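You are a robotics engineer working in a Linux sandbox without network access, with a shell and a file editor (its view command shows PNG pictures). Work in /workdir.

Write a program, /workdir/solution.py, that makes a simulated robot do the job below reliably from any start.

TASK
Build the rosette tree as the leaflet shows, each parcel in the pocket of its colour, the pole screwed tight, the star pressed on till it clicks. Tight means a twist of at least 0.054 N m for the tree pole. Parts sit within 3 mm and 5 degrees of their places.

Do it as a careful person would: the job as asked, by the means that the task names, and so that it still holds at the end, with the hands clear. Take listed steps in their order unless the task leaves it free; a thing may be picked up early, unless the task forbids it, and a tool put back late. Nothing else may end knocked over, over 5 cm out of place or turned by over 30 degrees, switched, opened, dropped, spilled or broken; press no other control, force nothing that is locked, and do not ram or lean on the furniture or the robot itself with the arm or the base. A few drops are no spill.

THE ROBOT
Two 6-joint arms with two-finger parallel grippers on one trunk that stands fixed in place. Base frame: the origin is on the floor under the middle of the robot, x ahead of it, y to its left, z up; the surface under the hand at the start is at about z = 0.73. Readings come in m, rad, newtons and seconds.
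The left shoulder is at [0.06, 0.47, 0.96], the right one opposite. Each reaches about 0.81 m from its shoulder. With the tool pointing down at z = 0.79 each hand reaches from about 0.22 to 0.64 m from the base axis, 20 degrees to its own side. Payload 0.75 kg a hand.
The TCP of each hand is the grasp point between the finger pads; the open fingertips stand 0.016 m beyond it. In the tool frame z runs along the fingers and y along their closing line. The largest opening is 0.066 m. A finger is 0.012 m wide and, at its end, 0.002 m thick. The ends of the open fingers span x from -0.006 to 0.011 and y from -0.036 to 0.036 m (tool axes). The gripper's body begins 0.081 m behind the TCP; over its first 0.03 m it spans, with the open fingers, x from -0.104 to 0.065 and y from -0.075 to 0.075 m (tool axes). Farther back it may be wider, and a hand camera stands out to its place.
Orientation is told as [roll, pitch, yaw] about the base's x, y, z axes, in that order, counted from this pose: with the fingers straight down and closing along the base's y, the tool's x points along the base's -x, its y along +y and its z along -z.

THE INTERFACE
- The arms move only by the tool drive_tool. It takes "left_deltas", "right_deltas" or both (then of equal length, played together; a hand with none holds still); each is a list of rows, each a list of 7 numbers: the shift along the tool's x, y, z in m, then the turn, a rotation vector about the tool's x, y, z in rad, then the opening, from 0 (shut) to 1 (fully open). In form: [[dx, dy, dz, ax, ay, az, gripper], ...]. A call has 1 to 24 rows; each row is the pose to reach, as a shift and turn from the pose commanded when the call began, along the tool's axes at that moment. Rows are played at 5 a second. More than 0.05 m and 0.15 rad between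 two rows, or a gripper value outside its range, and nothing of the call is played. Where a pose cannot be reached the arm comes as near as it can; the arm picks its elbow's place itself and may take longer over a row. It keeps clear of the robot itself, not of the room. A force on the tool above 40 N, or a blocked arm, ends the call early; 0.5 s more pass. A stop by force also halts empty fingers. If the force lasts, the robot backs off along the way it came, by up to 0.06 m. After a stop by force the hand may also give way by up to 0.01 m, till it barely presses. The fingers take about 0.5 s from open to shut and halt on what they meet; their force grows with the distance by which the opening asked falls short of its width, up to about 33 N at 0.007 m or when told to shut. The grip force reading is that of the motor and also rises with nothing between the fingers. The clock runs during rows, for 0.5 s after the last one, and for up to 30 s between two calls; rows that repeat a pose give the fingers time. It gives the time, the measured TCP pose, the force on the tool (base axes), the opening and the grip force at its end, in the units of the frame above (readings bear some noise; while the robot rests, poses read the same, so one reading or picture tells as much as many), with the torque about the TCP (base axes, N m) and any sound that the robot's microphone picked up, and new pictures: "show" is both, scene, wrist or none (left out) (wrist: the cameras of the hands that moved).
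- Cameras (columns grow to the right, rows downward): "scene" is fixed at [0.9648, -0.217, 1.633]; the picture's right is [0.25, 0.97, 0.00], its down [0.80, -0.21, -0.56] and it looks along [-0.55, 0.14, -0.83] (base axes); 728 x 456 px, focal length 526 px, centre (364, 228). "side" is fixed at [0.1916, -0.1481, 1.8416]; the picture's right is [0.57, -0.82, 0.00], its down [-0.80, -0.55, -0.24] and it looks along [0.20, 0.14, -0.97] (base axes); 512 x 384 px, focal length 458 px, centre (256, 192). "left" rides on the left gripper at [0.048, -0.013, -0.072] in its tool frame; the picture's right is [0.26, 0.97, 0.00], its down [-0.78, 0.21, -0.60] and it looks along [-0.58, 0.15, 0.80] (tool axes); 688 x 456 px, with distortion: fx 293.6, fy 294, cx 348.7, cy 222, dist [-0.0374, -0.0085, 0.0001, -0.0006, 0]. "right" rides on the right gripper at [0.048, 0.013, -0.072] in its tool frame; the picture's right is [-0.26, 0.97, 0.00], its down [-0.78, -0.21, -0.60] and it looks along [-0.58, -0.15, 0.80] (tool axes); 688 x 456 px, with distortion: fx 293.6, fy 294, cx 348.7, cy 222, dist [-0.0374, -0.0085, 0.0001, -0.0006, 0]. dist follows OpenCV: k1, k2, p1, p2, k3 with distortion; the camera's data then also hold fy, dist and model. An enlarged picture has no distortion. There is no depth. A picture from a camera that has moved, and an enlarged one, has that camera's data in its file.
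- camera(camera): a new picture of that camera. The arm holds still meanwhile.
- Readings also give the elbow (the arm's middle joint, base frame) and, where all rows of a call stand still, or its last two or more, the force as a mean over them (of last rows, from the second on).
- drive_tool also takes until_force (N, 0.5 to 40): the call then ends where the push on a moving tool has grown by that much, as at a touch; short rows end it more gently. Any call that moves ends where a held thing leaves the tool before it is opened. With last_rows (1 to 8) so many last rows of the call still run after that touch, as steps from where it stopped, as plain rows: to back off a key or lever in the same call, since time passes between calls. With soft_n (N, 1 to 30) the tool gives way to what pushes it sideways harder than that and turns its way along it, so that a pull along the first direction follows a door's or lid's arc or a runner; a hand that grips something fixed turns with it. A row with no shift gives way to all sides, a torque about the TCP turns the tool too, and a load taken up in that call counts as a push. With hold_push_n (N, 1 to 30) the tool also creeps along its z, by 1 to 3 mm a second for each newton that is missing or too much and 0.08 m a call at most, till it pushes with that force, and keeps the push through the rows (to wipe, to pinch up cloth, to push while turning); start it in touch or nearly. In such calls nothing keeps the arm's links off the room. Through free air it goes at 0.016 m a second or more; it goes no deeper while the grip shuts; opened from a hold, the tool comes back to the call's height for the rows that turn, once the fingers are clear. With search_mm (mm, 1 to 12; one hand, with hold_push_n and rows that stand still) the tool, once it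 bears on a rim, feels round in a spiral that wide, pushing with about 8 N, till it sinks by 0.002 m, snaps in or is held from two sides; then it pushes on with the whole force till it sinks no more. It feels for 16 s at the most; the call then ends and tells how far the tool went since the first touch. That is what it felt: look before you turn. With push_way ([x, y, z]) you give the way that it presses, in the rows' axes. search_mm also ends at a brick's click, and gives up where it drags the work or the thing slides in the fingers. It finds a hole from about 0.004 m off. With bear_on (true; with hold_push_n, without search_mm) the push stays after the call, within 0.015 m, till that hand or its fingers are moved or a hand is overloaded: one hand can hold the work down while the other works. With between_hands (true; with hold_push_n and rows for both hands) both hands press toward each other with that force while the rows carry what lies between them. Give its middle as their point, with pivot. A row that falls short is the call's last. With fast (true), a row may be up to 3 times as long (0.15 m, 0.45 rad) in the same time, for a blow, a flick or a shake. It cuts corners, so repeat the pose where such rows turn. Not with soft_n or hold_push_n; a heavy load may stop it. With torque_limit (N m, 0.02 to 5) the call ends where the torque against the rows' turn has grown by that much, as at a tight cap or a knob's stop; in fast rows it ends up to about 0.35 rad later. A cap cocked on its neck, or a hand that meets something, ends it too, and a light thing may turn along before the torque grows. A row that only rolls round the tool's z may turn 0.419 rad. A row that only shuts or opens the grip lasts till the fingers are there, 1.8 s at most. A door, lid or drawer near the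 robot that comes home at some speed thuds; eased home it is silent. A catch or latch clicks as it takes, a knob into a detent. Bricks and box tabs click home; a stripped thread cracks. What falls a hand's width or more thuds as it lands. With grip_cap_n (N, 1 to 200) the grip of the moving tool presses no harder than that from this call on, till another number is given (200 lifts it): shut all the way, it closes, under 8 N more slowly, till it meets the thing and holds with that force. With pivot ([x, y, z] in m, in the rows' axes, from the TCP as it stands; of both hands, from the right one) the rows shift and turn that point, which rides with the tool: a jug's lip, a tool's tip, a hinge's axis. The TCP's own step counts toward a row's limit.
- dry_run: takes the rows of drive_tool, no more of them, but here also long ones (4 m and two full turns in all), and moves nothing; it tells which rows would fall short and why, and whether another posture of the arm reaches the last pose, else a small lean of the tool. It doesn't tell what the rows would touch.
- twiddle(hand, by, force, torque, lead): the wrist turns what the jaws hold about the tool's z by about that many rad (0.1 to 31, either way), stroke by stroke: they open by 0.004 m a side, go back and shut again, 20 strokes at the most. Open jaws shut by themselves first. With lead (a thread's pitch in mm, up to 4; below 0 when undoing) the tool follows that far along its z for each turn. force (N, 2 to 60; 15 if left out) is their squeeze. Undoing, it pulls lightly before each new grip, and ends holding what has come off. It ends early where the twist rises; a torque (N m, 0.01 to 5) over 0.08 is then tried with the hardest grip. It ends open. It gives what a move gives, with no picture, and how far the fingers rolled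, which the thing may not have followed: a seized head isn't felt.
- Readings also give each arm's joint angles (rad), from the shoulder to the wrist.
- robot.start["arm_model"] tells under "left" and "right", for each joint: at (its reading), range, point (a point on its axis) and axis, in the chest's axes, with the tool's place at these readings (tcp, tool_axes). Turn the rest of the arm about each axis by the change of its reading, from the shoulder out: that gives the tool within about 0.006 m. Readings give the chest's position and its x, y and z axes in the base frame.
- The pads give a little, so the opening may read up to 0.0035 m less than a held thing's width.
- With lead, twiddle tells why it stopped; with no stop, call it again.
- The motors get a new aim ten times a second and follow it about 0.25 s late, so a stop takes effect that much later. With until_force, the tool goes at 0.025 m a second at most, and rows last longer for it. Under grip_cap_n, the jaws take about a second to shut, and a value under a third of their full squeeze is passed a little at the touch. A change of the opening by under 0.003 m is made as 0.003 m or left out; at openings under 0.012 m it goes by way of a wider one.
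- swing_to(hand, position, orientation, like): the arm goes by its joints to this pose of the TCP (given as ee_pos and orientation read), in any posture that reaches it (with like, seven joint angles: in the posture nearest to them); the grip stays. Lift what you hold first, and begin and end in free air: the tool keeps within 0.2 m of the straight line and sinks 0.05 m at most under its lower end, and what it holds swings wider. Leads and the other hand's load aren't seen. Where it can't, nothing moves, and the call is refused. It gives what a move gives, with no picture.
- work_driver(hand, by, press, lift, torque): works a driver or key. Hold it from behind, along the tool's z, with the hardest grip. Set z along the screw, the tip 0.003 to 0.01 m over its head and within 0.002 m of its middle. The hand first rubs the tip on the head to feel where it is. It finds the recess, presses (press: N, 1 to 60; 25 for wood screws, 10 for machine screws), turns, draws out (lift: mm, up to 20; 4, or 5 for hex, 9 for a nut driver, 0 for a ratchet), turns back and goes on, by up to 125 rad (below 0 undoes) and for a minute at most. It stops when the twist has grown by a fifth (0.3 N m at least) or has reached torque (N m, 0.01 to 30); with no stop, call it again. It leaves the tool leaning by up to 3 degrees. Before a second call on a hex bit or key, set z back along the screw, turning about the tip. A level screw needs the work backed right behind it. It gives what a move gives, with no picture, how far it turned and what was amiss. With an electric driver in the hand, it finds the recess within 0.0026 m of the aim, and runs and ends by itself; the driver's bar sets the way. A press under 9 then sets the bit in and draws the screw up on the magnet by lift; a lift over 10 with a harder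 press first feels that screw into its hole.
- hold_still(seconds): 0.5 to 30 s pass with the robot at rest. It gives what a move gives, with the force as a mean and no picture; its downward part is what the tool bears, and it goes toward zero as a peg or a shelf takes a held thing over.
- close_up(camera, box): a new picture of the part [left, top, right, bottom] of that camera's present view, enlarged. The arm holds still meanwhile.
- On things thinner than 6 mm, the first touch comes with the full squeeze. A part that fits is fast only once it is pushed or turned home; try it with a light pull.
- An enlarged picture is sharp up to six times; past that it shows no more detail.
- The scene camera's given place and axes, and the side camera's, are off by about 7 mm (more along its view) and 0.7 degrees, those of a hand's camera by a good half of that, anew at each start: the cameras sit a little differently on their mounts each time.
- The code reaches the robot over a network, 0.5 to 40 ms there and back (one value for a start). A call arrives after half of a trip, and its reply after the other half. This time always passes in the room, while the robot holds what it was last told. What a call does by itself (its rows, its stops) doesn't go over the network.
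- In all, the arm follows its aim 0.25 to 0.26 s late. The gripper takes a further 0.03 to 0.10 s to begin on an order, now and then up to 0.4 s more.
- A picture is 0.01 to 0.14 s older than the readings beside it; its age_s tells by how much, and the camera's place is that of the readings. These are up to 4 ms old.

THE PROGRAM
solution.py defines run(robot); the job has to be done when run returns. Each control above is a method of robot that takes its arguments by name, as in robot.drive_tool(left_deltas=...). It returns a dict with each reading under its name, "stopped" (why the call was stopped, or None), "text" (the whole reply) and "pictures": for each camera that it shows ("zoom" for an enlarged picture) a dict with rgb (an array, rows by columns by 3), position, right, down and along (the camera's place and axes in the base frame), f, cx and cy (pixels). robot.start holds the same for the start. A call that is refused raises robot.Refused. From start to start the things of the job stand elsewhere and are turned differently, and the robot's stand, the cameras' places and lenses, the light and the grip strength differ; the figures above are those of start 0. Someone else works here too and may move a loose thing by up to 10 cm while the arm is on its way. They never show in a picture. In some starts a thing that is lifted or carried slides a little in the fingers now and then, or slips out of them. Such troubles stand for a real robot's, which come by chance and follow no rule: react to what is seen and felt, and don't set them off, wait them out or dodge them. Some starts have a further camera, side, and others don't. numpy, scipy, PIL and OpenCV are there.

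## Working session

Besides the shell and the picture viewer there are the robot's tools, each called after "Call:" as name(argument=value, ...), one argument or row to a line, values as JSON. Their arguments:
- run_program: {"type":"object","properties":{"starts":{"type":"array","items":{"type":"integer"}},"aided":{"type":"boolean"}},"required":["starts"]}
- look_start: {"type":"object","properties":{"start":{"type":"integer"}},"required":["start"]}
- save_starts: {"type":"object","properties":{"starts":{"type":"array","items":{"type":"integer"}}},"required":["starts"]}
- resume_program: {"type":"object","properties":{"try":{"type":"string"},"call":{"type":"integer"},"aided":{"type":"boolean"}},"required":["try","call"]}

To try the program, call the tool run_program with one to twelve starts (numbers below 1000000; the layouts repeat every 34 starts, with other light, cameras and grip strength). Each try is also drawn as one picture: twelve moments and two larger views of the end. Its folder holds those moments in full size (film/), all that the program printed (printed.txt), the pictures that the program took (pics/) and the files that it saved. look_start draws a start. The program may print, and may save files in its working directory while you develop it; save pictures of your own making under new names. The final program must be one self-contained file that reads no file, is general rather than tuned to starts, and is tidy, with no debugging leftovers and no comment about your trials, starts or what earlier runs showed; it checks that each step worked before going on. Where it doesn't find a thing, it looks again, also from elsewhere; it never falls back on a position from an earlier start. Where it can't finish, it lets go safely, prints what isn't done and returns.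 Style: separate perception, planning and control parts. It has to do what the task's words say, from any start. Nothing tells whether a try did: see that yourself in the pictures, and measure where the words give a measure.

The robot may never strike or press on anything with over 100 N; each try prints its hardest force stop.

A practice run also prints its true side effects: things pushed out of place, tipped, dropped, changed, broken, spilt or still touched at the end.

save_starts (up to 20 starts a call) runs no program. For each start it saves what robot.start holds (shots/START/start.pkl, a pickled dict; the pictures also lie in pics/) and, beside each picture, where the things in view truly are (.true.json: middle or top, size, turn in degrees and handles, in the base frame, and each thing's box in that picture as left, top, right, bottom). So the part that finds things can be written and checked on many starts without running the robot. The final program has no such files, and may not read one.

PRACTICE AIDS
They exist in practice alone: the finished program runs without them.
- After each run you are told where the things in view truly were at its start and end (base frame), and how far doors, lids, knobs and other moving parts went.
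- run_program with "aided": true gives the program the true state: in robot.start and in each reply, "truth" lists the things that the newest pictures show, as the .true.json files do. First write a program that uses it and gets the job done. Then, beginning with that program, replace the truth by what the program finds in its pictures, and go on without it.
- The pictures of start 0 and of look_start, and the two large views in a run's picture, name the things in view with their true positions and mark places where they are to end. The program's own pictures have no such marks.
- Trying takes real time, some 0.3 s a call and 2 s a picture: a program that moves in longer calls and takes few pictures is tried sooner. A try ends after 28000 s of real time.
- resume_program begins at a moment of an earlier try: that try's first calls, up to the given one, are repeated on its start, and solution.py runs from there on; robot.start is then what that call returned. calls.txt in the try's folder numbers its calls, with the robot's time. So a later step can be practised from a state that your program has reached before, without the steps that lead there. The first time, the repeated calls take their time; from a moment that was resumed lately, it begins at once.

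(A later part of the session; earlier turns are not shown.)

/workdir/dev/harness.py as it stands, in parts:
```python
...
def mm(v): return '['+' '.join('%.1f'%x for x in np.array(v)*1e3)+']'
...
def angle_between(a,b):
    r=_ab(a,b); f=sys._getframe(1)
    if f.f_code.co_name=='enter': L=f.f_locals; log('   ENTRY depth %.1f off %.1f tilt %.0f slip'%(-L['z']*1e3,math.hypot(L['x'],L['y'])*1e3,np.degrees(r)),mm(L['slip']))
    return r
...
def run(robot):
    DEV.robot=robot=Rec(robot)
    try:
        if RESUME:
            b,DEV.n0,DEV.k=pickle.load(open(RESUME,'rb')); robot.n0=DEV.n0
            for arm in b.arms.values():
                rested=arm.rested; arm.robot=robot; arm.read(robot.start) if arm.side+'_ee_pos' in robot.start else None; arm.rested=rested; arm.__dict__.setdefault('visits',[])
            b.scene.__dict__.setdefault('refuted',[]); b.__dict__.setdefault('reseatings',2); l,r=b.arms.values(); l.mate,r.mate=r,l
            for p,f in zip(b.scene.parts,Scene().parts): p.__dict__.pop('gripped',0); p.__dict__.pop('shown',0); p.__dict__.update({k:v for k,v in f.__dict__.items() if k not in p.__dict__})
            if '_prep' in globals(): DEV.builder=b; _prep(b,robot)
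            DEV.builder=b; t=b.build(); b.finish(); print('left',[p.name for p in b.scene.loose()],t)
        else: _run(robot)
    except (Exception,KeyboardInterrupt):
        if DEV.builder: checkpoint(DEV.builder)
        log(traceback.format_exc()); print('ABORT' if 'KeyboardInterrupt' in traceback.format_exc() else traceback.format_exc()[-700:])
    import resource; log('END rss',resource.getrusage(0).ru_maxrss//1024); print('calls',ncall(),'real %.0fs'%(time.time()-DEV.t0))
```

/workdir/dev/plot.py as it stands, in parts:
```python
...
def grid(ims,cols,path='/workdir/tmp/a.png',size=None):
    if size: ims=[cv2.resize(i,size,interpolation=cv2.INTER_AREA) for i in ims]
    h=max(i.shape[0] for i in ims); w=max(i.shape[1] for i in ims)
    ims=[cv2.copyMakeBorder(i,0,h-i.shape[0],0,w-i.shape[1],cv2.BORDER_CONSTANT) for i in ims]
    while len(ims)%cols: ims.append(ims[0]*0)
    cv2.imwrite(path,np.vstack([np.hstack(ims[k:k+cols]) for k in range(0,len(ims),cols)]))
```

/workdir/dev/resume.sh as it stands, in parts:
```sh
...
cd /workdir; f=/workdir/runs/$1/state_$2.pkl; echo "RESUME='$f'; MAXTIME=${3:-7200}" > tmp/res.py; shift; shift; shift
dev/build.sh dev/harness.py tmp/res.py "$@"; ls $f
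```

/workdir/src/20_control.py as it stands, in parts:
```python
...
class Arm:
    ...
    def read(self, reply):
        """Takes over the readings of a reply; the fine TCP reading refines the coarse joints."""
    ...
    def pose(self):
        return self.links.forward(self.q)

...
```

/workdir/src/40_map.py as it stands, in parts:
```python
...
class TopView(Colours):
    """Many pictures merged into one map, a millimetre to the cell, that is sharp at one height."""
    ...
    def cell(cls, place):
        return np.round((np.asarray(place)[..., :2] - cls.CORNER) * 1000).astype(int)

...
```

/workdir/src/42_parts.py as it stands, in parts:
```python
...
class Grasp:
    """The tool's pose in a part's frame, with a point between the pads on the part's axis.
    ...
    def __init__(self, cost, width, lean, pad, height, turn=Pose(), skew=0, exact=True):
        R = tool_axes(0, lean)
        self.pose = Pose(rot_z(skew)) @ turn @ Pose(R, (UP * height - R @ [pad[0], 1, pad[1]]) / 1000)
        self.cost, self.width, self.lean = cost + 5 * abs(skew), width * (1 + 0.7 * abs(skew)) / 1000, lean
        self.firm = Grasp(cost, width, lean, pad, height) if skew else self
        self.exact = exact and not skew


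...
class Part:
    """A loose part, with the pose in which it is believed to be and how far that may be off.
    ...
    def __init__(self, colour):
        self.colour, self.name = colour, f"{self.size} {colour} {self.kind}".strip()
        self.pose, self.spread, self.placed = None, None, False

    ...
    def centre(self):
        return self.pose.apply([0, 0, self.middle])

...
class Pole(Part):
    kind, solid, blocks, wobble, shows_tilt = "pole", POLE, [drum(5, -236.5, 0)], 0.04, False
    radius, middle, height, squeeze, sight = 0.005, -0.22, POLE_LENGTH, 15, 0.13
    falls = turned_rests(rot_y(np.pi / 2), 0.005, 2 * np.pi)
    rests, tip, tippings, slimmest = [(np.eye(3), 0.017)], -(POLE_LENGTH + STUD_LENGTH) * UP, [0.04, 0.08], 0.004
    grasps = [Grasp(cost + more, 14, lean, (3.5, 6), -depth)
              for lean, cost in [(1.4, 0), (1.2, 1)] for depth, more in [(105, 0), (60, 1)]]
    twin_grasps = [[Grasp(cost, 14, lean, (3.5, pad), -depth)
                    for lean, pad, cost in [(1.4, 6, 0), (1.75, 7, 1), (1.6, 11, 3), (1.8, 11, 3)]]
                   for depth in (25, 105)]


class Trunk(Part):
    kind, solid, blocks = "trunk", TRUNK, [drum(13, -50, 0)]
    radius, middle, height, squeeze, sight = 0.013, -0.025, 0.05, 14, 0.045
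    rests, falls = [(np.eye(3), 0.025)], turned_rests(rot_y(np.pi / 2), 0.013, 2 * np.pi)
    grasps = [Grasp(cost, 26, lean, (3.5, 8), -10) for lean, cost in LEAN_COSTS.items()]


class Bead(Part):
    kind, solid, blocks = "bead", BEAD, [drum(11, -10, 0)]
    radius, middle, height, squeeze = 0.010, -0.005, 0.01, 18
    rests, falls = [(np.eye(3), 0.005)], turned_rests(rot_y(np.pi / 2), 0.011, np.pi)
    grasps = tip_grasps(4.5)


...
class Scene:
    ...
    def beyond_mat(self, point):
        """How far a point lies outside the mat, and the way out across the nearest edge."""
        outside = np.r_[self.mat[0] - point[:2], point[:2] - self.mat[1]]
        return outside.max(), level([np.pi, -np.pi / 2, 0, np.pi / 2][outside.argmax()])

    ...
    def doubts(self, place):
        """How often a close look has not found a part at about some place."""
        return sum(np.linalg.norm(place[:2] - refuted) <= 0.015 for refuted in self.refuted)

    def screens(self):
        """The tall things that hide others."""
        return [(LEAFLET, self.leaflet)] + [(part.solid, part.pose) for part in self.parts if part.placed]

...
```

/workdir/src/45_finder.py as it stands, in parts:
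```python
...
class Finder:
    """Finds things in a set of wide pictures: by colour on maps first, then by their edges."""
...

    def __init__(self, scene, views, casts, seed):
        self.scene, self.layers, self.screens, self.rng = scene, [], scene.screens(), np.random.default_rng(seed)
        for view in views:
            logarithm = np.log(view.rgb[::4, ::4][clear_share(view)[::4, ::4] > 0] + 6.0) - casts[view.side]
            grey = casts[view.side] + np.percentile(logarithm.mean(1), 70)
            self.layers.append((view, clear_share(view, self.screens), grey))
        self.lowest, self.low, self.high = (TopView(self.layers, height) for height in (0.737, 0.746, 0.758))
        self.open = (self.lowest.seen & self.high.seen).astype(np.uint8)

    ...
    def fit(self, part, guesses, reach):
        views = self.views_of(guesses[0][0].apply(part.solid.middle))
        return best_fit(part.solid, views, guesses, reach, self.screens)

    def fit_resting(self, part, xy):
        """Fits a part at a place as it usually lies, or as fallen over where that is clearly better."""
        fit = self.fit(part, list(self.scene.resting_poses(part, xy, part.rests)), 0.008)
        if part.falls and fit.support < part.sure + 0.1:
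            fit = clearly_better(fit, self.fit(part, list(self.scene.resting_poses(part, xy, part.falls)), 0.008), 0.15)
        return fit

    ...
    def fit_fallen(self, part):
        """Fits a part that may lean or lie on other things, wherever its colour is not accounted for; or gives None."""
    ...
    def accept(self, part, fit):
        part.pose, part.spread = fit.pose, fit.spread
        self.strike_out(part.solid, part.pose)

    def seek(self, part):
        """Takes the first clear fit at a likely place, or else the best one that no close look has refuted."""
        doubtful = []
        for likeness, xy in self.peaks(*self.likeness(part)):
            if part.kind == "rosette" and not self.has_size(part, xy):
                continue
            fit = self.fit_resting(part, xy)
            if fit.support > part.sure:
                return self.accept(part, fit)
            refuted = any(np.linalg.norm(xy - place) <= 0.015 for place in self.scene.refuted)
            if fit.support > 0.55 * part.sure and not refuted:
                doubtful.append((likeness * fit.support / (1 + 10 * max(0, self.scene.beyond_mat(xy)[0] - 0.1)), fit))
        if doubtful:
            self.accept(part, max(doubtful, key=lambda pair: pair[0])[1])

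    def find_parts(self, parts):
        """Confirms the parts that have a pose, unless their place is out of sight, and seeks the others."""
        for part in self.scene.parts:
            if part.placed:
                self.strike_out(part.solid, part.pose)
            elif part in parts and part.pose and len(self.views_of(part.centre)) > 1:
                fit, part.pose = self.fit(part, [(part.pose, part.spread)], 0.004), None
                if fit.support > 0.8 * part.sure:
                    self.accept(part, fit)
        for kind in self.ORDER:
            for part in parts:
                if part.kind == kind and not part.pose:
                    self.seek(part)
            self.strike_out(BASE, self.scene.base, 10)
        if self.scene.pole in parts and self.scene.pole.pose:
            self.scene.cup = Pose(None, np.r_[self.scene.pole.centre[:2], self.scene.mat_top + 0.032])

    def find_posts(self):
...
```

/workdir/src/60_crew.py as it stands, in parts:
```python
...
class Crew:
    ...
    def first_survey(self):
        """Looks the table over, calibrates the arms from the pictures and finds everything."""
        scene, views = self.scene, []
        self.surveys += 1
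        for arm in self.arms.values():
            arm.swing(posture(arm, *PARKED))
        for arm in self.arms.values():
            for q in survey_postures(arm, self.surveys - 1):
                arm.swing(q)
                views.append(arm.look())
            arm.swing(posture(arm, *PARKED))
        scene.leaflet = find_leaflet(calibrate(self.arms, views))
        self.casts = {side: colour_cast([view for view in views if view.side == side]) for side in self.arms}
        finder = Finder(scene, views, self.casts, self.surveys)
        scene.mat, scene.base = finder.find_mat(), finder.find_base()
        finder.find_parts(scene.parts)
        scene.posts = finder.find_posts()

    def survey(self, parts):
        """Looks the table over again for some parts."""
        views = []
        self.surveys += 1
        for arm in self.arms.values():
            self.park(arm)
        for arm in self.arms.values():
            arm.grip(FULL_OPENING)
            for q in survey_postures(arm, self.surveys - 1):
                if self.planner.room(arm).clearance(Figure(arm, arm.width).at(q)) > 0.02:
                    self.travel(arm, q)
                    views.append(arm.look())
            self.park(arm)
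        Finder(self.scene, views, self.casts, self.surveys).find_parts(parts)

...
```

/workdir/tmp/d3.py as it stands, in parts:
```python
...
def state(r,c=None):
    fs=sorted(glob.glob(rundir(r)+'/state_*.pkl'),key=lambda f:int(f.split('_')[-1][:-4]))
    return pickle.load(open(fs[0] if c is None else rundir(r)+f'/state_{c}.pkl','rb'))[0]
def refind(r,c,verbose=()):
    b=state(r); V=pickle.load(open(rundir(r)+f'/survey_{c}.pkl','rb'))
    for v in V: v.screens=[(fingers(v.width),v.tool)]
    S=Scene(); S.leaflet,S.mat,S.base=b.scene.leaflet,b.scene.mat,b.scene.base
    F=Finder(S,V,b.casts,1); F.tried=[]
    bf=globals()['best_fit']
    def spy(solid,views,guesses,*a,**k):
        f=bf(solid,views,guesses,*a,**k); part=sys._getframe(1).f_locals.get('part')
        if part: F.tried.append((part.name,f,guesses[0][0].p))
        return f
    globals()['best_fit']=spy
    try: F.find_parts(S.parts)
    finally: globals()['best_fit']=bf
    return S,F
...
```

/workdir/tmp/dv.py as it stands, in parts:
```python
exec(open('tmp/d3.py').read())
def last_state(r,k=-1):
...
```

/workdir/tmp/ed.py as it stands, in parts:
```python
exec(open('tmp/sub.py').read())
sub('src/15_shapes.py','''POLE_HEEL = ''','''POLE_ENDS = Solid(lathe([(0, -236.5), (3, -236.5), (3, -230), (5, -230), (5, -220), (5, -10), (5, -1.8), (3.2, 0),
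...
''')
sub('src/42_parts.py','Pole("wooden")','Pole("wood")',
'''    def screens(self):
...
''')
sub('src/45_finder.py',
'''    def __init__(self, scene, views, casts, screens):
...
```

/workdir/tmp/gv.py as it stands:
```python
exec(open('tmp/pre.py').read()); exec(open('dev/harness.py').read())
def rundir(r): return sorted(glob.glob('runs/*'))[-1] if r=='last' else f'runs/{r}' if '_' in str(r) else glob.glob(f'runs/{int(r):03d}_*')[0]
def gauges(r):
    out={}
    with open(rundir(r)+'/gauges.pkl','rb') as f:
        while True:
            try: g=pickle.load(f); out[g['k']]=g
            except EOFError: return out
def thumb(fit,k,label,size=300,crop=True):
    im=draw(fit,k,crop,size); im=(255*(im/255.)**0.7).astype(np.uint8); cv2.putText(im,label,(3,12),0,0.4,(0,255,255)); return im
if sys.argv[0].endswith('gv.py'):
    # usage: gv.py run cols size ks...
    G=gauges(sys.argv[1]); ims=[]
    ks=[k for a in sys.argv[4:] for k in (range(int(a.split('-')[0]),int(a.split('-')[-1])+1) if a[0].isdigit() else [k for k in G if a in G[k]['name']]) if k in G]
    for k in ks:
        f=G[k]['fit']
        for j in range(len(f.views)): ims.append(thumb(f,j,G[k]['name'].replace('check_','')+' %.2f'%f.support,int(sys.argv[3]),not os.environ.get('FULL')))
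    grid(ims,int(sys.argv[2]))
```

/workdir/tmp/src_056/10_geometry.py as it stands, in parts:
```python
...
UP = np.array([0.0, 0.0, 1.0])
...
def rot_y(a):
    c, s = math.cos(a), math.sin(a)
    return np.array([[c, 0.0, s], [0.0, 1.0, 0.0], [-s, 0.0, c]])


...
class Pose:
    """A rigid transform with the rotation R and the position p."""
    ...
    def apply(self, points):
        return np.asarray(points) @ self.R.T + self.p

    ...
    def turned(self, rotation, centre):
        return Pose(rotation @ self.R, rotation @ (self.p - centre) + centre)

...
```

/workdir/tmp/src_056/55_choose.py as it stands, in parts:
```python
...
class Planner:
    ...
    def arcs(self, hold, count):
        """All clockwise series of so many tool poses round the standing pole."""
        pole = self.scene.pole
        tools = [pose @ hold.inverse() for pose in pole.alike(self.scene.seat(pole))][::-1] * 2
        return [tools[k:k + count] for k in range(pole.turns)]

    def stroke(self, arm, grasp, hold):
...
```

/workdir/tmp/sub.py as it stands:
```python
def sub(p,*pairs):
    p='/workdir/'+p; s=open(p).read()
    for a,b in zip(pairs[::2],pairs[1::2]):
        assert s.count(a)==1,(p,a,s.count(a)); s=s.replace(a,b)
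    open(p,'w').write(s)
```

```bash
cd /workdir && cat > tmp/e.py <<'E'
exec(open('tmp/sub.py').read())
sub('src/42_parts.py',
'''class Trunk(Part):
''','''class Sleeve(Part):
    """A part that may go onto the pole either way up."""

    def alike(self, pose):
        ends = [pose, pose @ Pose().turned(rot_y(np.pi), UP * self.middle)]
        return [turned for end in ends if end.R[2, 2] > -0.7 for turned in Part.alike(self, end)]


class Trunk(Sleeve):
''','class Bead(Part):','class Bead(Sleeve):',
'''    grasps = [Grasp(cost + more, 14, lean, (3.5, 6), -depth)
              for lean, cost in [(1.4, 0), (1.2, 1)] for depth, more in [(105, 0), (60, 1)]]
''','''    grasps = [Grasp(cost + more, 14, lean, (3.5, pad), -depth)
              for lean, cost in [(1.4, 0), (1.2, 1)] for pad, depth, more in [(6, 105, 0), (6, 60, 1), (12, 105, 8)]]
''')
sub('src/45_finder.py',
'''    def __init__(self, scene, views, casts, seed):
        self.scene, self.layers, self.screens, self.rng = scene, [], scene.screens(), np.random.default_rng(seed)
''','''    def __init__(self, scene, views, casts, count):
        """`count` tells how many surveys there have been before this one."""
        self.scene, self.layers, self.screens = scene, [], scene.screens()
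        self.thorough, self.rng = count > 0, np.random.default_rng(count)
''',
'''        """Takes the first clear fit at a likely place, or else the best one that no close look has refuted."""
''','''        """Takes the first clear fit at a likely place, else a clear one anywhere, else the least doubtful one."""
''',
'''            fit = self.fit_resting(part, xy)
            if fit.support > part.sure:
                return self.accept(part, fit)
            refuted = any(np.linalg.norm(xy - place) <= 0.015 for place in self.scene.refuted)
            if fit.support > 0.55 * part.sure and not refuted:
                doubtful.append((likeness * fit.support / (1 + 10 * max(0, self.scene.beyond_mat(xy)[0] - 0.1)), fit))
        if doubtful:
''','''            fit, doubts = self.fit_resting(part, xy), self.scene.doubts(xy)
            if fit.support > part.sure and not doubts:
                return self.accept(part, fit)
            if fit.support > (1 if doubts else 0.55) * part.sure:
                astray = max(0, self.scene.beyond_mat(xy)[0] - 0.1)
                doubtful.append((likeness * fit.support * 0.7 ** doubts / (1 + 10 * astray), fit))
        fallen = self.thorough and self.fit_fallen(part)
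        if fallen and fallen.support > part.sure:
            self.accept(part, fallen)
        elif doubtful:
''',
'''        if self.scene.pole in parts and self.scene.pole.pose:
            self.scene.cup = Pose(None, np.r_[self.scene.pole.centre[:2], self.scene.mat_top + 0.032])
''','''        pole = self.scene.pole
        if pole in parts and pole.pose and pole.pose.R[2, 2] > 0.95:
            self.scene.cup = Pose(None, np.r_[pole.centre[:2], self.scene.mat_top + 0.032])
''')
sub('src/60_crew.py','Finder(scene, views, self.casts, self.surveys)','Finder(scene, views, self.casts, self.surveys - 1)',
'Finder(self.scene, views, self.casts, self.surveys)','Finder(self.scene, views, self.casts, self.surveys - 1)')
sub('dev/harness.py',"b.scene.__dict__.setdefault('refuted',[]);","b.scene.pole.colour='wood'; b.scene.pole.name='wood pole'; b.scene.__dict__.setdefault('refuted',[]);")
sub('tmp/d3.py','F=Finder(S,V,b.casts,1)','F=Finder(S,V,b.casts,0)')
E
python3 tmp/e.py; cat tmp/pre.py; ls runs | tail -40 | tr '\n' ' '; ls runs/055_*/survey* runs/054_*/survey* | tr '\n' ' '; cat src/20_control.py
```

```text
import glob
for f in sorted(glob.glob('/workdir/src/*.py')): exec(open(f).read())
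exec(open('/workdir/dev/devtools.py').read())
exec(open('/workdir/dev/plot.py').read())
import json
class FakeRobot:
    def __init__(s,i): s.start=pickle.load(open(f'/workdir/shots/{i}/start.pkl','rb'))
def ortho(v,origin,ex,ey,xr,yr,s=4000,step=0.01,gain=1.0,grid_on=True):
    xs=np.arange(xr[0],xr[1],1/s); ys=np.arange(yr[0],yr[1],1/s)
    P=np.array(origin)+xs[None,:,None]*np.array(ex)+ys[:,None,None]*np.array(ey)
    px=v.project(P).astype(np.float32)
    im=cv2.remap(v.rgb[...,::-1],px[...,0],px[...,1],cv2.INTER_CUBIC)
    if gain!=1: im=(255*(im/255.)**(1/gain)).astype(np.uint8)
    im=np.ascontiguousarray(im)
    if grid_on:
        ov=im.copy()
        for x in np.arange(np.ceil(xr[0]/step),xr[1]/step):
            c=int(round((x*step-xr[0])*s)); cv2.line(ov,(c,0),(c,im.shape[0]),(0,255,255) if x else (0,0,255),1)
        for y in np.arange(np.ceil(yr[0]/step),yr[1]/step):
            c=int(round((y*step-yr[0])*s)); cv2.line(ov,(0,c),(im.shape[1],c),(0,255,255) if y else (0,0,255),1)
        im=cv2.addWeighted(im,0.65,ov,0.35,0)
        for x in np.arange(np.ceil(xr[0]/step),xr[1]/step): cv2.putText(im,'%g'%round(x*step*1e3,1),(int((x*step-xr[0])*s)-8,10),0,0.35,(255,255,255))
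        for y in np.arange(np.ceil(yr[0]/step),yr[1]/step): cv2.putText(im,'%g'%round(y*step*1e3,1),(0,int((y*step-yr[0])*s)+3),0,0.35,(255,255,255))
    return im
def tri(vs,pxs):
    A=np.zeros((3,3)); b=np.zeros(3)
    for v,p in zip(vs,pxs):
        r=v.rays([p])[0]; M=np.eye(3)-np.outer(r,r); A+=M; b+=M@v.pose.p
    X=np.linalg.solve(A,b); return X,[np.linalg.norm(v.project(X)-p).round(1) for v,p in zip(vs,pxs)]
def circ(v,pxs,z):
    P=v.onto_level(pxs,z)[:,:2]; s=np.linalg.lstsq(np.c_[2*P,np.ones(len(P))],(P**2).sum(1),rcond=None)[0]
    return s[:2],2e3*np.sqrt(s[2]+s[:2]@s[:2])
def draw(fit,k=0,crop=True,size=460,col=(0,255,255),im=None):
    v=fit.views[k]; e=Edges(fit.solid,fit.pose,v,fit.spacing,fit.screens[k]); im=np.ascontiguousarray(v.rgb[...,::-1])
    lo,hi=(np.maximum(e.pixels.min(0)-25,0).astype(int),np.minimum(e.pixels.max(0)+25,v.size).astype(int)) if crop and len(e.pixels) else (np.zeros(2,int),np.array(v.size))
    s=size/max(hi-lo); im=cv2.resize(im[lo[1]:hi[1],lo[0]:hi[0]],None,fx=s,fy=s,interpolation=cv2.INTER_CUBIC)
    for p in (e.pixels-lo+0.5)*s-0.5: cv2.circle(im,tuple((p*16).astype(int).tolist()),12,col,-1,cv2.LINE_AA,4)
    return np.ascontiguousarray(im[::-1,::-1])
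def tell(n,f): 
    C=np.sqrt(np.diag(np.linalg.inv(f.information))) if hasattr(f,'information') else np.zeros(6)
    print(n,(f.pose.p*1e3).round(2),'tilt',np.degrees(f.pose.R[:2,2]).round(2),'sup %.2f sc %.2f'%(f.support,f.score),'sd',(C[:3]*1e3).round(2),np.degrees(C[3:]).round(1))
def big_set(st):
    fn=f'/workdir/tmp/big{st}.pkl'
    if os.path.exists(fn): return load_views(fn)
    run=f'/workdir/runs/004_start{st}'
    L=pickle.load(open(run+'/log.pkl','rb')); fs=[f for f in sorted(glob.glob(run+'/pics/*.png')) if not f.split('/')[-1].startswith('000')]
    arms={s:Arm(FakeRobot(st),s) for s in('left','right')}; views=[]
    for r,f in zip([r for r in L if r['tag']=='pic'],fs):
        v=View(dict(r['pic'],rgb=cv2.imread(f)[...,::-1]),r['cam']); v.motor=arms[v.side].links.from_readings(r['q']); v.width=0.066; views.append(v)
    pts,m=calibrate(arms,views[::2])
    for v in views: v.pose=arms[v.side].true_camera(v); v.tool=arms[v.side].links.forward(v.motor+arms[v.side].offsets)
    save_views(fn,views,pts=pts,cal={s:np.r_[a.offsets,a.lens_error.p,rot_log(a.lens_error.R)] for s,a in arms.items()}); return load_views(fn)
def solve_dims(make,x0,groups,reach=0.0008,sp=0.001,S=[.01,.01,.01,.1,.1,.1],rounds=4,free=None):
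    """groups: list of (views, pose). Gauss-Newton on the dimensions with a pose per group."""
    x=np.array(x0,float); poses=[p for _,p in groups]; free=range(len(x)) if free is None else free
    for it in range(rounds):
        solid=make(*x); H=np.eye(len(x))*1.0; g=np.zeros(len(x)); alts=[make(*(x+0.01*np.eye(len(x))[k])) for k in range(len(x))]
        for gi,(vs,_) in enumerate(groups):
            f=Fit(solid,vs,poses[gi],S,sp).refine((2*reach,reach,reach)); poses[gi]=f.pose; Js=[];ms=[];ws=[]
            for e in f.edges():
                off,st=e.find(reach); v=e.view
                # nearest model edge for each point
                A,B=[v.project(f.pose.apply(solid.edges[:,k])) for k in(0,1)]; d=B-A
                t=np.clip(((e.pixels[:,None]-A)*d).sum(2)/((d*d).sum(1)+1e-9),0,1); dist=np.linalg.norm(A+t[...,None]*d-e.pixels[:,None],axis=2)
                front=solid.facing(f.pose.inverse().apply(v.pose.p))[solid.sides].sum(1); dist[:,~((front==1)|(solid.sharp&(front==2)))]=1e9
                w=dist.argmin(1); t=t[np.arange(len(w)),w][:,None]
                def px(s): return v.project(f.pose.apply(s.edges[w,0]*(1-t)+s.edges[w,1]*t))
                Jx=np.stack([((px(a)-px(solid))*e.normals).sum(1)/0.01*(k in free) for k,a in enumerate(alts)],1)
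                Js.append(np.c_[np.einsum("nij,nj->ni",e.by_pose,e.normals),Jx]/e.scale[:,None]); m=off/e.scale; ms.append(m)
                ws.append(st*e.weights/np.hypot(0.0002,1/e.scale)**2/(1+(m/np.maximum(0.4*reach,0.7/e.scale))**2)**2)
            J=np.concatenate(Js);m=np.concatenate(ms);w=np.concatenate(ws); N=J.T@(w[:,None]*J); b=J.T@(w*m); Ci=np.linalg.inv(N[:6,:6]+f.prior)
            H+=N[6:,6:]-N[6:,:6]@Ci@N[:6,6:]; g+=b[6:]-N[6:,:6]@Ci@b[:6]
        x+=np.linalg.solve(H,g)
    print('dims',x.round(2),'sd',np.sqrt(np.diag(np.linalg.inv(H))).round(2),[(p.p*1e3).round(1) for p in poses]); return x,poses
def truth(i):
    out={}
    for f in glob.glob(f'/workdir/shots/{i}/pics/*.true.json'):
        for t in json.load(open(f))['things']: out[t['name'],tuple(t['centre'])]=t
    return list(out.values())
def survey(st,run='900'):
    d=load_views(f'/workdir/data/{run}_start{st}/cal.pkl'); A={s:Arm(FakeRobot(st),s) for s in('left','right')}
    for s,a in A.items():
        c=d['cal'][s]; a.offsets=c[:6]; a.lens_error=Pose(rot_exp(c[9:]),c[6:9])
    return A,d['views'],d['pts']
def tracks_of(st,views):
    fn=f'/workdir/tmp/trk{st}.pkl'
    if not os.path.exists(fn): pickle.dump(find_tracks(views),open(fn,'wb'))
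    return pickle.load(open(fn,'rb'))
def _rays(self, pixels):
    xy = self.normalised(pixels); return unit(np.c_[xy, np.ones(len(xy))]) @ self.pose.R.T
def _onto(self, pixels, height):
    rays = self.rays(pixels); return self.pose.p + rays * ((height - self.pose.p[2]) / rays[:, 2:])
View.rays=_rays; View.onto_level=_onto
044_start6 045_start0 046_start6 047_start5 048_start1 048_start10 048_start11 048_start12 048_start13 048_start14 048_start36 048_start39 048_start52 048_start6 049_start1 049_start12 049_start14 049_start52 050_start14 051_start14 052_start14 053_start14 054_start18 054_start4 054_start6 054_start7 055_start70 055_start71 055_start73 055_start76 055_start77 055_start81 055_start83 055_start84 055_start85 055_start87 056_start104 056_start107 056_start110 056_start113 runs/054_start18/survey_94.pkl runs/054_start4/survey_94.pkl runs/054_start6/survey_1694.pkl runs/054_start6/survey_1786.pkl runs/054_start6/survey_1876.pkl runs/054_start6/survey_1984.pkl runs/054_start6/survey_2092.pkl runs/054_start6/survey_2194.pkl runs/054_start6/survey_2302.pkl runs/054_start6/survey_2410.pkl runs/054_start6/survey_2516.pkl runs/054_start6/survey_2624.pkl runs/054_start6/survey_2732.pkl runs/054_start6/survey_724.pkl runs/054_start6/survey_94.pkl runs/054_start7/survey_1329.pkl runs/054_start7/survey_94.pkl runs/055_start70/survey_94.pkl runs/055_start71/survey_1729.pkl runs/055_start71/survey_1837.pkl runs/055_start71/survey_1929.pkl runs/055_start71/survey_2020.pkl runs/055_start71/survey_2135.pkl runs/055_start71/survey_2243.pkl runs/055_start71/survey_2345.pkl runs/055_start71/survey_94.pkl runs/055_start73/survey_1065.pkl runs/055_start73/survey_1163.pkl runs/055_start73/survey_1259.pkl runs/055_start73/survey_1357.pkl runs/055_start73/survey_1455.pkl runs/055_start73/survey_1535.pkl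 runs/055_start73/survey_1621.pkl runs/055_start73/survey_1719.pkl runs/055_start73/survey_1817.pkl runs/055_start73/survey_401.pkl runs/055_start73/survey_508.pkl runs/055_start73/survey_590.pkl runs/055_start73/survey_672.pkl runs/055_start73/survey_777.pkl runs/055_start73/survey_875.pkl runs/055_start73/survey_94.pkl runs/055_start73/survey_967.pkl runs/055_start76/survey_197.pkl runs/055_start76/survey_94.pkl runs/055_start77/survey_94.pkl runs/055_start81/survey_94.pkl runs/055_start83/survey_1058.pkl runs/055_start83/survey_94.pkl runs/055_start84/survey_1485.pkl runs/055_start84/survey_94.pkl runs/055_start85/survey_1594.pkl runs/055_start85/survey_94.pkl runs/055_start87/survey_94.pkl # =============================================================================================
# Control
# =============================================================================================

class Trouble(Exception):
    """A step did not go as planned."""


class Missing(Trouble):
    """A part is not where it was believed to be."""


class Askew(Trouble):
    """A part does not sit in the hand as it was believed to."""


class Arm:
    """Moves one arm to true poses, making up for its encoder offsets, sag and friction.

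    `motor` holds the joint angles as the motors read them, `q` the true ones. `part` is what the
    hand holds and `hold` that part's pose in the tool's frame. `mate` is the other arm. `visits`
    lists the places from which it has looked while the present part has been giving trouble.
    """

    ROW_SHIFT, ROW_TURN, ROW_JOINT = 0.04, 0.13, 0.2
    AT_REST = np.array([3, 3, 3, 8, 8, 8]) * 1e-4
    STIFFNESS = np.array([58, 300, 380, 60, 60, 20])

    def __init__(self, robot, side):
        self.robot, self.side = robot, side
        self.links = Linkage(robot.start["arm_model"][side], robot.start["chest position"])
        self.offsets, self.lens_error = np.zeros(6), Pose()
        self.learned_lag = {1: np.zeros(6), -1: np.zeros(6)}
        self.opening, self.sounds, self.visits, self.rested = FULL_OPENING, [], [], False
        self.part = self.hold = self.mate = self.reply = None
        self.read(robot.start)
        self.aim, self.aim_joints = self.links.forward(self.motor), self.motor.copy()
        self.lens = View(robot.start["pictures"][side], side)
        self.mount = self.aim.inverse() @ self.lens.read
        self.body = hand_body(side)
        self.body_points = self.body.cloud(0.012)

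    # ----- readings

    def read(self, reply):
        """Takes over the readings of a reply; the fine TCP reading refines the coarse joints."""
        def own(name):
            return reply[f"{self.side}_{name}"]
        coarse = self.links.from_readings(own("joint angles"))
        model = self.links.forward(coarse)
        axes = Rotation.from_euler("xyz", own("orientation")).as_matrix() @ TOOL_DOWN
        miss = np.r_[own("ee_pos") - model.p, rot_log(axes @ model.R.T)]
        weights = 1 / np.array([1e-4] * 3 + [1.2e-3] * 3)
        J = self.links.jacobian(coarse) * weights[:, None]
        self.motor = coarse + np.linalg.solve(J.T @ J + np.eye(6) / 7e-4 ** 2, J.T @ (miss * weights))
        self.width, self.squeeze, self.force = own("grip_width"), own("grasp_force"), np.array(own("force"))

    def note(self, reply):
        """Takes over the reply to a move of this arm; the other one has crept meanwhile."""
        self.read(reply)
        self.mate.read(reply)
        self.sounds += [line for line in reply["text"].splitlines() if line.startswith("heard")]
        self.reply, self.rested = reply, False

    @property
    def q(self):
        return self.motor + self.offsets

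    @property
    def pose(self):
        return self.links.forward(self.q)

    @property
    def hand(self):
        """The fingers and the hand's body, each with its pose."""
        return [(fingers(self.width), self.pose), (self.body, self.pose)]

    def lag(self, q, way):
        """How far each joint stands from its command while it turns in the direction `way`."""
        _, _, tool, axes = self.links.chain(q)
        upper, fore = math.sin(q[1] + 0.2), math.sin(q[1] + q[2])
        _, hand, _, roll, pitch, _ = axes @ np.cross(UP, tool.R[:, 2])
        rising = np.array([-3.2, -3.3 + 8 * upper + 1.1 * fore + 3.5 * hand, -4.5 + 4.2 * fore + 1.7 * hand,
                           -3.5 + 4.9 * roll - 1.1 * abs(roll), -4.5 + 4.9 * pitch - 1.1 * abs(pitch), -4.5])
        falling = np.array([2.4, 5.6 + 28.8 * upper + 21.5 * fore + 4.9 * hand, 14 * fore - 1.9 * hand,
                            4.5 + 4.9 * roll + 1.1 * abs(roll), 2.8 + 4.9 * pitch + 1.1 * abs(pitch), 3.0])
        return ((rising / 1000 + self.learned_lag[1]) * (1 + way)
                + (falling / 1000 + self.learned_lag[-1]) * (1 - way)) / 2

    # ----- moves

    def deltas(self, poses):
        """The argument of drive_tool that commands some poses."""
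        steps = [self.aim.inverse() @ pose for pose in poses]
        rows = np.array([[*step.p, *rot_log(step.R), self.opening / FULL_OPENING] for step in steps])
        return {f"{self.side}_deltas": rows.tolist()}

    def play(self, commands, **options):
        """Plays motor commands, one a row, in as few calls as the row limits allow."""
        rows, last = [], self.aim
        for command in commands:
            pose = self.links.forward(command)
            shift, turn = last.gap(pose)
            parts = int(max(shift / 0.049, turn / 0.147)) + 1
            rows += [last.towards(pose, k / parts) for k in range(1, parts)] + [pose]
            last = pose
        for first in range(0, len(rows), 24):
            batch = rows[first:first + 24]
            try:
                self.note(self.robot.drive_tool(**self.deltas(batch), **options))
            except self.robot.Refused as refusal:
                raise Trouble(f"a move of the {self.side} arm was refused: {refusal}") from None
            self.aim = batch[-1]
            if self.interrupted():
                gaps = [np.abs(command - self.aim_joints).max() for command in commands]
                return self.play(commands[np.argmin(gaps):], **options)
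        self.aim_joints = np.array(commands[-1])

    def aim_at(self, q):
        """Goes by the joints to true angles, after which the command is known exactly; False if refused."""
        command = q - self.offsets - self.lag(q, np.clip((q - self.q) / 0.01, -1, 1))
        pose = self.links.forward(command)
        angles = Rotation.from_matrix(pose.R @ TOOL_DOWN).as_euler("xyz")
        try:
            self.note(self.robot.swing_to(hand=self.side, position=pose.p.tolist(), orientation=angles.tolist(),
                                          like=self.links.to_readings(command)))
        except self.robot.Refused:
            return False
        self.aim, self.aim_joints = pose, command
        return True

    def halt(self):
        """Commands the place where the arm stands."""
        if not self.aim_at(self.q) or self.reply["stopped"]:
            self.aim, self.aim_joints = self.links.forward(self.motor), self.motor

    def check_load(self):
        if self.part and self.width < self.part.slimmest:
            part, self.part = self.part, None
            raise Missing(f"the {part.name} is not in the hand")

    def interrupted(self):
        """Whether the last move ended early on a false alarm; a real cause is raised."""
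        stop = self.reply["stopped"] or "out of reach" * ("out of reach" in self.reply["text"])
        if stop:
            self.halt()
        self.check_load()
        if stop and "left the tool" not in stop:
            raise Trouble(f"the {self.side} arm did not get there: {stop}")
        return bool(stop)

    def swing(self, q):
        """Goes by the joints to true angles, in shorter legs where the long one is refused."""
        if not self.aim_at(q):
            if np.abs(q - self.q).max() < 0.1:
                raise Trouble(f"the {self.side} arm cannot swing there")
            self.swing((self.q + q) / 2)
            self.swing(q)
        elif self.interrupted():
            self.swing(q)

    def path(self, poses):
        """The true joint angles from here through some poses."""
        path = [self.q]
        for pose in poses:
            path.append(self.links.inverse(pose, path[-1]))
            if path[-1] is None:
                raise Trouble(f"a pose is out of the {self.side} arm's reach")
        return path

    def leading(self, path):
        """The motor commands for a path of true angles that begins here; they lead each joint by its friction."""
        return [q - self.offsets - self.lag(q, np.clip((q - before) / self.AT_REST / 2, -1, 1))
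                for before, q in zip(path, path[1:])]

    def through(self, poses, pace=1.0):
        """Goes through some poses in even rows."""
        points = [self.q]
        for target in self.path(poses)[1:]:
            start = points[-1]
            probes = [self.links.forward(start + (target - start) * k / 4) for k in range(5)]
            shift, turn = 4 * np.max([a.gap(b) for a, b in zip(probes, probes[1:])], axis=0)
            size = max(shift / self.ROW_SHIFT, turn / self.ROW_TURN, np.abs(target - start).max() / self.ROW_JOINT)
            count = int(size / pace) + 1
            points += [start + (target - start) * k / count for k in range(1, count + 1)]
        commands = self.leading(points)
        self.play(commands + commands[-1:])

    def turn_with_mate(self, centres, angle):
        """Takes both hands at once round an upright axis, which each knows by a point of its own."""
        turns = [rot_z(angle * share) for share in np.linspace(0, 1, int(abs(angle) / 0.09) + 2)[1:]]
        ours, theirs = (arm.leading(arm.path(arm.pose.turned(turn, centres[arm]) for turn in turns))
                        for arm in (self, self.mate))
        rows = [self.mate.links.forward(command) for command in theirs]
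        try:
            self.play(ours, **self.mate.deltas(rows))
        except Trouble:
            self.mate.halt()
            raise
        self.mate.aim, self.mate.aim_joints, self.mate.rested = rows[-1], theirs[-1], False

    def line(self, goal, pace):
        """Goes straight to a pose."""
        start = self.pose
        shift, turn = start.gap(goal)
        count = int(max(shift / 0.02, turn / 0.1)) + 1
        self.through([start.towards(goal, k / count) for k in range(1, count + 1)], pace)

    def nudge(self, goal, point=np.zeros(3), floor=-np.inf):
        """One short step to a pose near by; gives by how much a point of the tool's frame misses.

        While the point stays over the height `floor`, it is in free air, and the joints' lag is learned.
        """
        now, scale = self.pose, np.array([1, 1, 1, 0.06, 0.06, 0.06])
        miss = np.r_[goal.apply(point) - now.apply(point), rot_log(goal.R @ now.R.T)]
        J = self.links.jacobian(self.q)
        J[:3] += np.cross(J[3:].T, now.R @ point).T
        J *= scale[:, None]
        step = np.linalg.solve(J.T @ J + 0.012 ** 2 * np.eye(6), J.T @ (miss * scale))
        way = np.sign(step) * (np.abs(step) > self.AT_REST)
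        target = self.motor + step * np.abs(way)
        self.play([target - self.lag(self.q, way)] * 2)
        free = self.pose.apply(point)[2] > floor
        for sense, learned in self.learned_lag.items():
            learned[:3] += (0.5 * free * np.clip(self.motor - target, -0.008, 0.008) * (way == sense))[:3]
        return self.pose.apply(point) - goal.apply(point)

    def home_in(self, goal, point=np.zeros(3), lead=0.003 * UP, tolerance=0.0006):
        """Comes to a pose in shrinking steps from one side, until it is there within the tolerance."""
        for share in (1, 0.4, 0, 0, 0, 0, 0):
            miss = self.nudge(goal.shifted(share * lead), point)
            if not share and np.linalg.norm(miss * [1, 1, 0.6]) < tolerance:
                break

    def edge_to(self, goal, point, rim):
        """Steps down until it is in line with a pose, whether or not a rim at some height holds the point up."""
        floor = rim + 0.0012
        for count in range(6):
            miss = self.nudge(goal, point, floor)
            if np.linalg.norm(miss[:2]) < 0.0007 or (count >= 2 and self.pose.apply(point)[2] < floor):
                break
            goal = goal.shifted(min(miss[2], 0) * UP)

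    def press(self, rest, force):
        """Bears down with a force from the motor angles at which it rests on something."""
        J = self.links.jacobian(self.q)
        way = -np.sign(J[2]) * (np.abs(J[2]) > 0.02)
        self.play([rest - self.lag(self.q, way) - force * J[2] / self.STIFFNESS] * 2)

    def relax(self):
        """Takes the strain out of the joints, so that they creep less."""
        self.play([self.motor - self.lag(self.q, 0)])
        self.rested = True

    def grip(self, opening, rows=3, **options):
        """Sets the fingers' opening, in metres, and waits for them."""
        self.opening = opening
        self.play([self.aim_joints] * rows, **options)

    # ----- the hand's camera

    def true_camera(self, view):
        """Where the camera truly was when it took a picture."""
        mount = self.links.forward(view.motor).inverse() @ view.read
        return self.links.forward(view.motor + self.offsets) @ self.lens_error @ mount

    def camera_at(self, tool):
        """The hand's camera as it stands, or would stand, with the tool at a pose."""
        self.lens.pose = tool @ self.lens_error @ self.mount
        return self.lens

    def look(self, point=None, radius=None):
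        """Takes a picture at rest, enlarged to a radius round a point if those are given."""
        if not self.rested:
            self.relax()
        if point is None:
            reply = self.robot.camera(camera=self.side)
        else:
            lens = self.camera_at(self.pose)
            size = np.array(lens.size)
            zoom = np.clip(size[1] / 2 / lens.K[0, 0] * np.linalg.norm(point - lens.pose.p) / radius, 1, 6)
            corner = np.clip(lens.project(point) - size / zoom / 2, 0, size - size / zoom)
            reply = self.robot.close_up(camera=self.side, box=np.r_[corner, corner + size / zoom].astype(int).tolist())
        view = View(reply["pictures"][self.side if point is None else "zoom"], self.side)
        view.motor, view.tool, view.width = self.motor, self.pose, self.width
        view.pose = self.true_camera(view)
        view.screens = [(fingers(self.width), view.tool)]
        return view
```

```bash
cd /workdir && cat > tmp/reg.py <<'E'
exec(open('tmp/d3.py').read())
for r in sys.argv[1:]:
    b=state(r); t=time.time(); S,F=refind(r,94); out=[]
    for p in S.parts:
        olds=[o for o in b.scene.parts if o.kind==p.kind and o.size==p.size and o.pose and (p.kind!='parcel' or o.colour==p.colour)]
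        if not p.pose: out.append('MISSING '+p.name); continue
        o=min(olds,key=lambda o:np.linalg.norm(o.centre-p.centre)); d=np.linalg.norm(o.centre-p.centre); a=np.degrees(angle_between(o.pose.R[:,2],p.pose.R[:,2]))
        if d>0.002 or a>3: out.append('%s %.1fmm %.0fdeg'%(p.name,d*1e3,a))
    print(r,'%.0fs'%(time.time()-t),bool(S.cup),out,flush=True)
E
(OMP_NUM_THREADS=1 python3 tmp/reg.py 055_start70 055_start71 055_start73 055_start76 055_start77 054_start18 054_start4 > tmp/o1.txt 2>&1 &  OMP_NUM_THREADS=1 python3 tmp/reg.py 055_start81 055_start83 055_start84 055_start85 055_start87 054_start6 054_start7 > tmp/o2.txt 2>&1; wait); cat tmp/o1.txt tmp/o2.txt; grep -E "ERRAND|TROUBLE|SURVEY" runs/055_start73/log.txt | head -20; ls runs/055_start73/state_* | tr '\n' ' '
```

```text
055_start70 10s True []
055_start71 9s True []
055_start73 12s True ['red bead 2.6mm 0deg']
055_start76 9s True ['wood pole 3.2mm 1deg']
055_start77 8s True []
054_start18 8s True ['huge cream rosette 3.0mm 10deg', 'red bead 2.8mm 0deg', 'small green rosette 2.5mm 1deg']
054_start4 14s True ['wood pole 2.7mm 0deg']
055_start81 10s True []
055_start83 14s True ['blue parcel 3.8mm 0deg', 'wood pole 3.6mm 1deg', 'medium cream rosette 2.6mm 0deg', 'red bead 169.3mm 90deg']
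055_start84 11s True ['wood pole 3.1mm 0deg']
055_start85 10s True []
055_start87 9s True []
054_start6 10s True []
054_start7 11s True ['wood pole 2.7mm 0deg']
#94 157s SURVEY missing: []
#94 196s ERRAND red bead right lean 0.65 cost 10.5 at [580.0 -114.9 741.9] spot [324.5 -286.5 747.3]
#129 267s ERRAND blue parcel right lean 0.6 cost 0.6 at [277.3 46.8 750.6] 
#169 328s TROUBLE the blue parcel does not go into its pocket
#198 373s ERRAND red parcel right lean 0.35 cost 0.2 at [359.1 -140.1 748.7] 
#240 422s ERRAND blue parcel right lean 0.35 cost 0.4 at [541.9 -240.6 748.8] 
#282 497s ERRAND red parcel right lean 0.35 cost 9.8 at [569.1 -59.1 748.6] spot [294.5 73.5 761.9]
#301 525s TROUBLE the red parcel is not in the hand
#401 597s SURVEY missing: []
#401 610s ERRAND red parcel right lean 0.35 cost 8.7 at [561.3 -68.3 749.2] spot [294.5 73.5 761.9]
#407 630s TROUBLE the red parcel is not where it was seen
#508 706s SURVEY missing: ['red parcel']
#508 713s TROUBLE there is no way to bring the red parcel
#590 789s SURVEY missing: ['red parcel']
#590 796s TROUBLE there is no way to bring the red parcel
#672 869s SURVEY missing: ['wooden pole']
#672 878s ERRAND red parcel left lean 0.8 cost 4.7 at [425.2 -26.2 772.4] 
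#677 895s TROUBLE the red parcel is not where it was seen
#777 973s SURVEY missing: ['red parcel']
#777 979s TROUBLE there is no way to bring the red parcel
runs/055_start73/state_129.pkl runs/055_start73/state_146.pkl runs/055_start73/state_170.pkl runs/055_start73/state_198.pkl runs/055_start73/state_214.pkl runs/055_start73/state_240.pkl runs/055_start73/state_260.pkl runs/055_start73/state_282.pkl runs/055_start73/state_401.pkl runs/055_start73/state_672.pkl runs/055_start73/state_94.pkl 
```

```bash
cd /workdir && cat > tmp/t.py <<'E'
exec(open('tmp/d3.py').read())
S,F=refind('055_start83',94); ims=[]
for n,f,p in F.tried:
    if 'bead' in n: print(n,'%.2f'%f.support,mm(f.pose.p),'%.2f'%f.pose.R[2,2]); ims.append(thumb(f,0,'%.2f'%f.support,150))
b=state('055_start83'); print([mm(p.centre) for p in b.scene.parts if p.kind=='bead'])
grid(ims,10)
E
OMP_NUM_THREADS=1 python3 tmp/t.py
```

```text
red bead 0.60 [404.8 183.5 749.0] 1.00
red bead 0.35 [401.2 184.5 751.4] -0.00
red bead 0.71 [572.3 -219.6 749.6] 1.00
red bead 0.63 [415.6 51.0 749.7] 1.00
red bead 0.55 [376.6 -64.6 751.0] 1.00
red bead 0.42 [378.8 -64.1 750.0] -0.00
red bead 0.50 [380.5 103.8 751.3] 1.00
red bead 0.42 [381.2 104.9 750.0] -0.00
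red bead 0.64 [327.6 270.1 749.2] 1.00
red bead 0.50 [380.5 103.8 751.3] 1.00
red bead 0.42 [381.2 104.9 750.0] -0.00
red bead 0.51 [382.0 106.8 748.5] 1.00
red bead 0.30 [389.3 108.8 751.1] 0.00
red bead 0.22 [323.5 -232.4 750.5] 1.00
red bead 0.45 [319.1 -231.0 750.7] -0.00
red bead 0.30 [343.1 -244.6 749.5] 1.00
red bead 0.45 [339.9 -242.5 751.1] 0.00
red bead 0.23 [308.4 -22.0 750.7] 1.00
red bead 0.36 [317.1 -27.9 749.4] -0.00
red bead 0.19 [343.7 -234.1 748.6] 1.00
red bead 0.41 [356.1 -242.1 753.9] 0.00
red bead 0.25 [300.0 -41.8 751.1] 1.00
red bead 0.48 [301.4 -37.6 753.4] 0.00
red bead 0.17 [383.6 -67.5 748.6] 1.00
red bead 0.31 [379.7 -68.6 750.4] -0.00
red bead 0.25 [313.0 -34.7 749.8] 1.00
red bead 0.48 [317.6 -32.3 752.7] -0.00
red bead 0.25 [338.9 -229.7 751.9] 1.00
red bead 0.53 [343.1 -228.1 752.7] -0.00
['[404.0 184.2 744.9]', '[572.4 -219.6 744.6]', '[415.5 50.6 745.1]', '[376.4 -64.5 746.4]', '[327.5 270.1 744.2]', '[380.5 103.8 746.3]']
```

View /workdir/tmp/a.png

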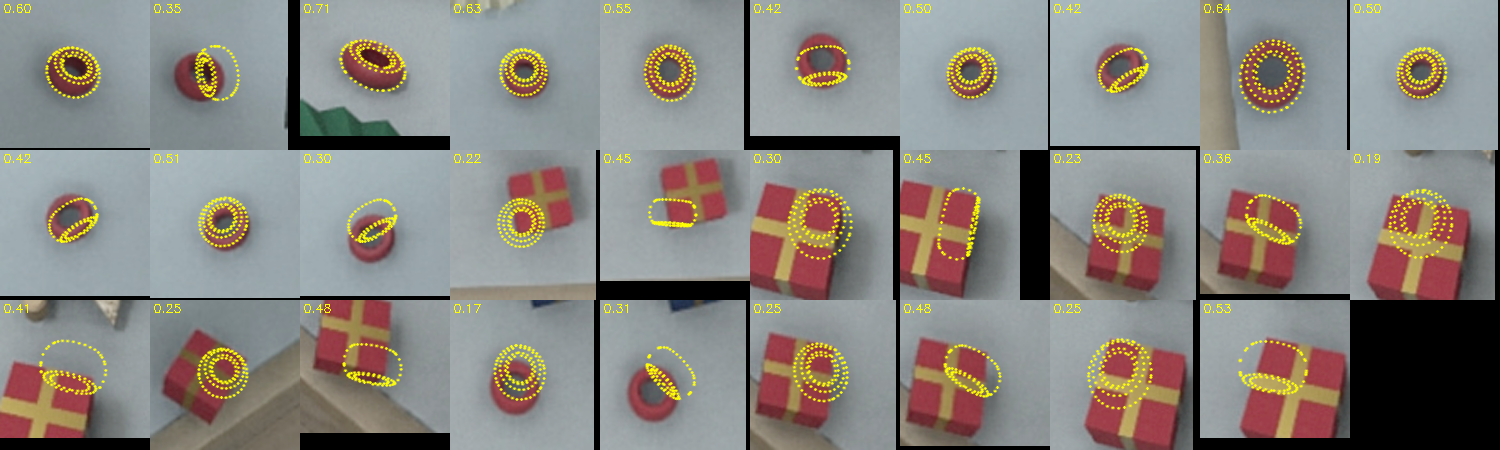

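```bash
cd /workdir && cat > tmp/e.py <<'E'
exec(open('tmp/sub.py').read())
sub('src/45_finder.py',
'''        if part.falls and fit.support < part.sure + 0.1:
''','''        if self.thorough and part.falls and fit.support < part.sure + 0.1:
''',
'''            fit, doubts = self.fit_resting(part, xy), self.scene.doubts(xy)
''','''            fit, doubts = self.fit_resting(part, xy), self.scene.doubts(xy)
            if not self.open[tuple(TopView.cell(fit.pose.apply([0, 0, part.middle])))]:
                continue
''')
E
python3 tmp/e.py
(OMP_NUM_THREADS=1 python3 tmp/reg.py 055_start70 055_start71 055_start73 055_start76 055_start77 054_start18 054_start4 > tmp/o1.txt 2>&1 &  OMP_NUM_THREADS=1 python3 tmp/reg.py 055_start81 055_start83 055_start84 055_start85 055_start87 054_start6 054_start7 > tmp/o2.txt 2>&1; wait); cat tmp/o1.txt tmp/o2.txt
```

```text
055_start70 8s True []
055_start71 8s True []
055_start73 9s True ['red bead 2.6mm 0deg']
055_start76 8s True ['wood pole 3.2mm 1deg']
055_start77 8s True []
054_start18 8s True ['huge cream rosette 3.0mm 10deg', 'red bead 2.8mm 0deg', 'small green rosette 2.5mm 1deg']
Traceback (most recent call last):
  File "/workdir/tmp/reg.py", line 3, in <module>
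    b=state(r); t=time.time(); S,F=refind(r,94); out=[]
                                   ~~~~~~^^^^^^
  File "<string>", line 16, in refind
  File "<string>", line 48, in g
  File "<string>", line 192, in find_parts
  File "<string>", line 167, in seek
IndexError: index 726 is out of bounds for axis 0 with size 720
055_start81 8s True []
055_start83 9s True ['blue parcel 3.8mm 0deg', 'wood pole 3.6mm 1deg', 'medium cream rosette 2.6mm 0deg']
Traceback (most recent call last):
  File "/workdir/tmp/reg.py", line 3, in <module>
    b=state(r); t=time.time(); S,F=refind(r,94); out=[]
                                   ~~~~~~^^^^^^
  File "<string>", line 16, in refind
  File "<string>", line 48, in g
  File "<string>", line 192, in find_parts
  File "<string>", line 167, in seek
IndexError: index 723 is out of bounds for axis 0 with size 720
```

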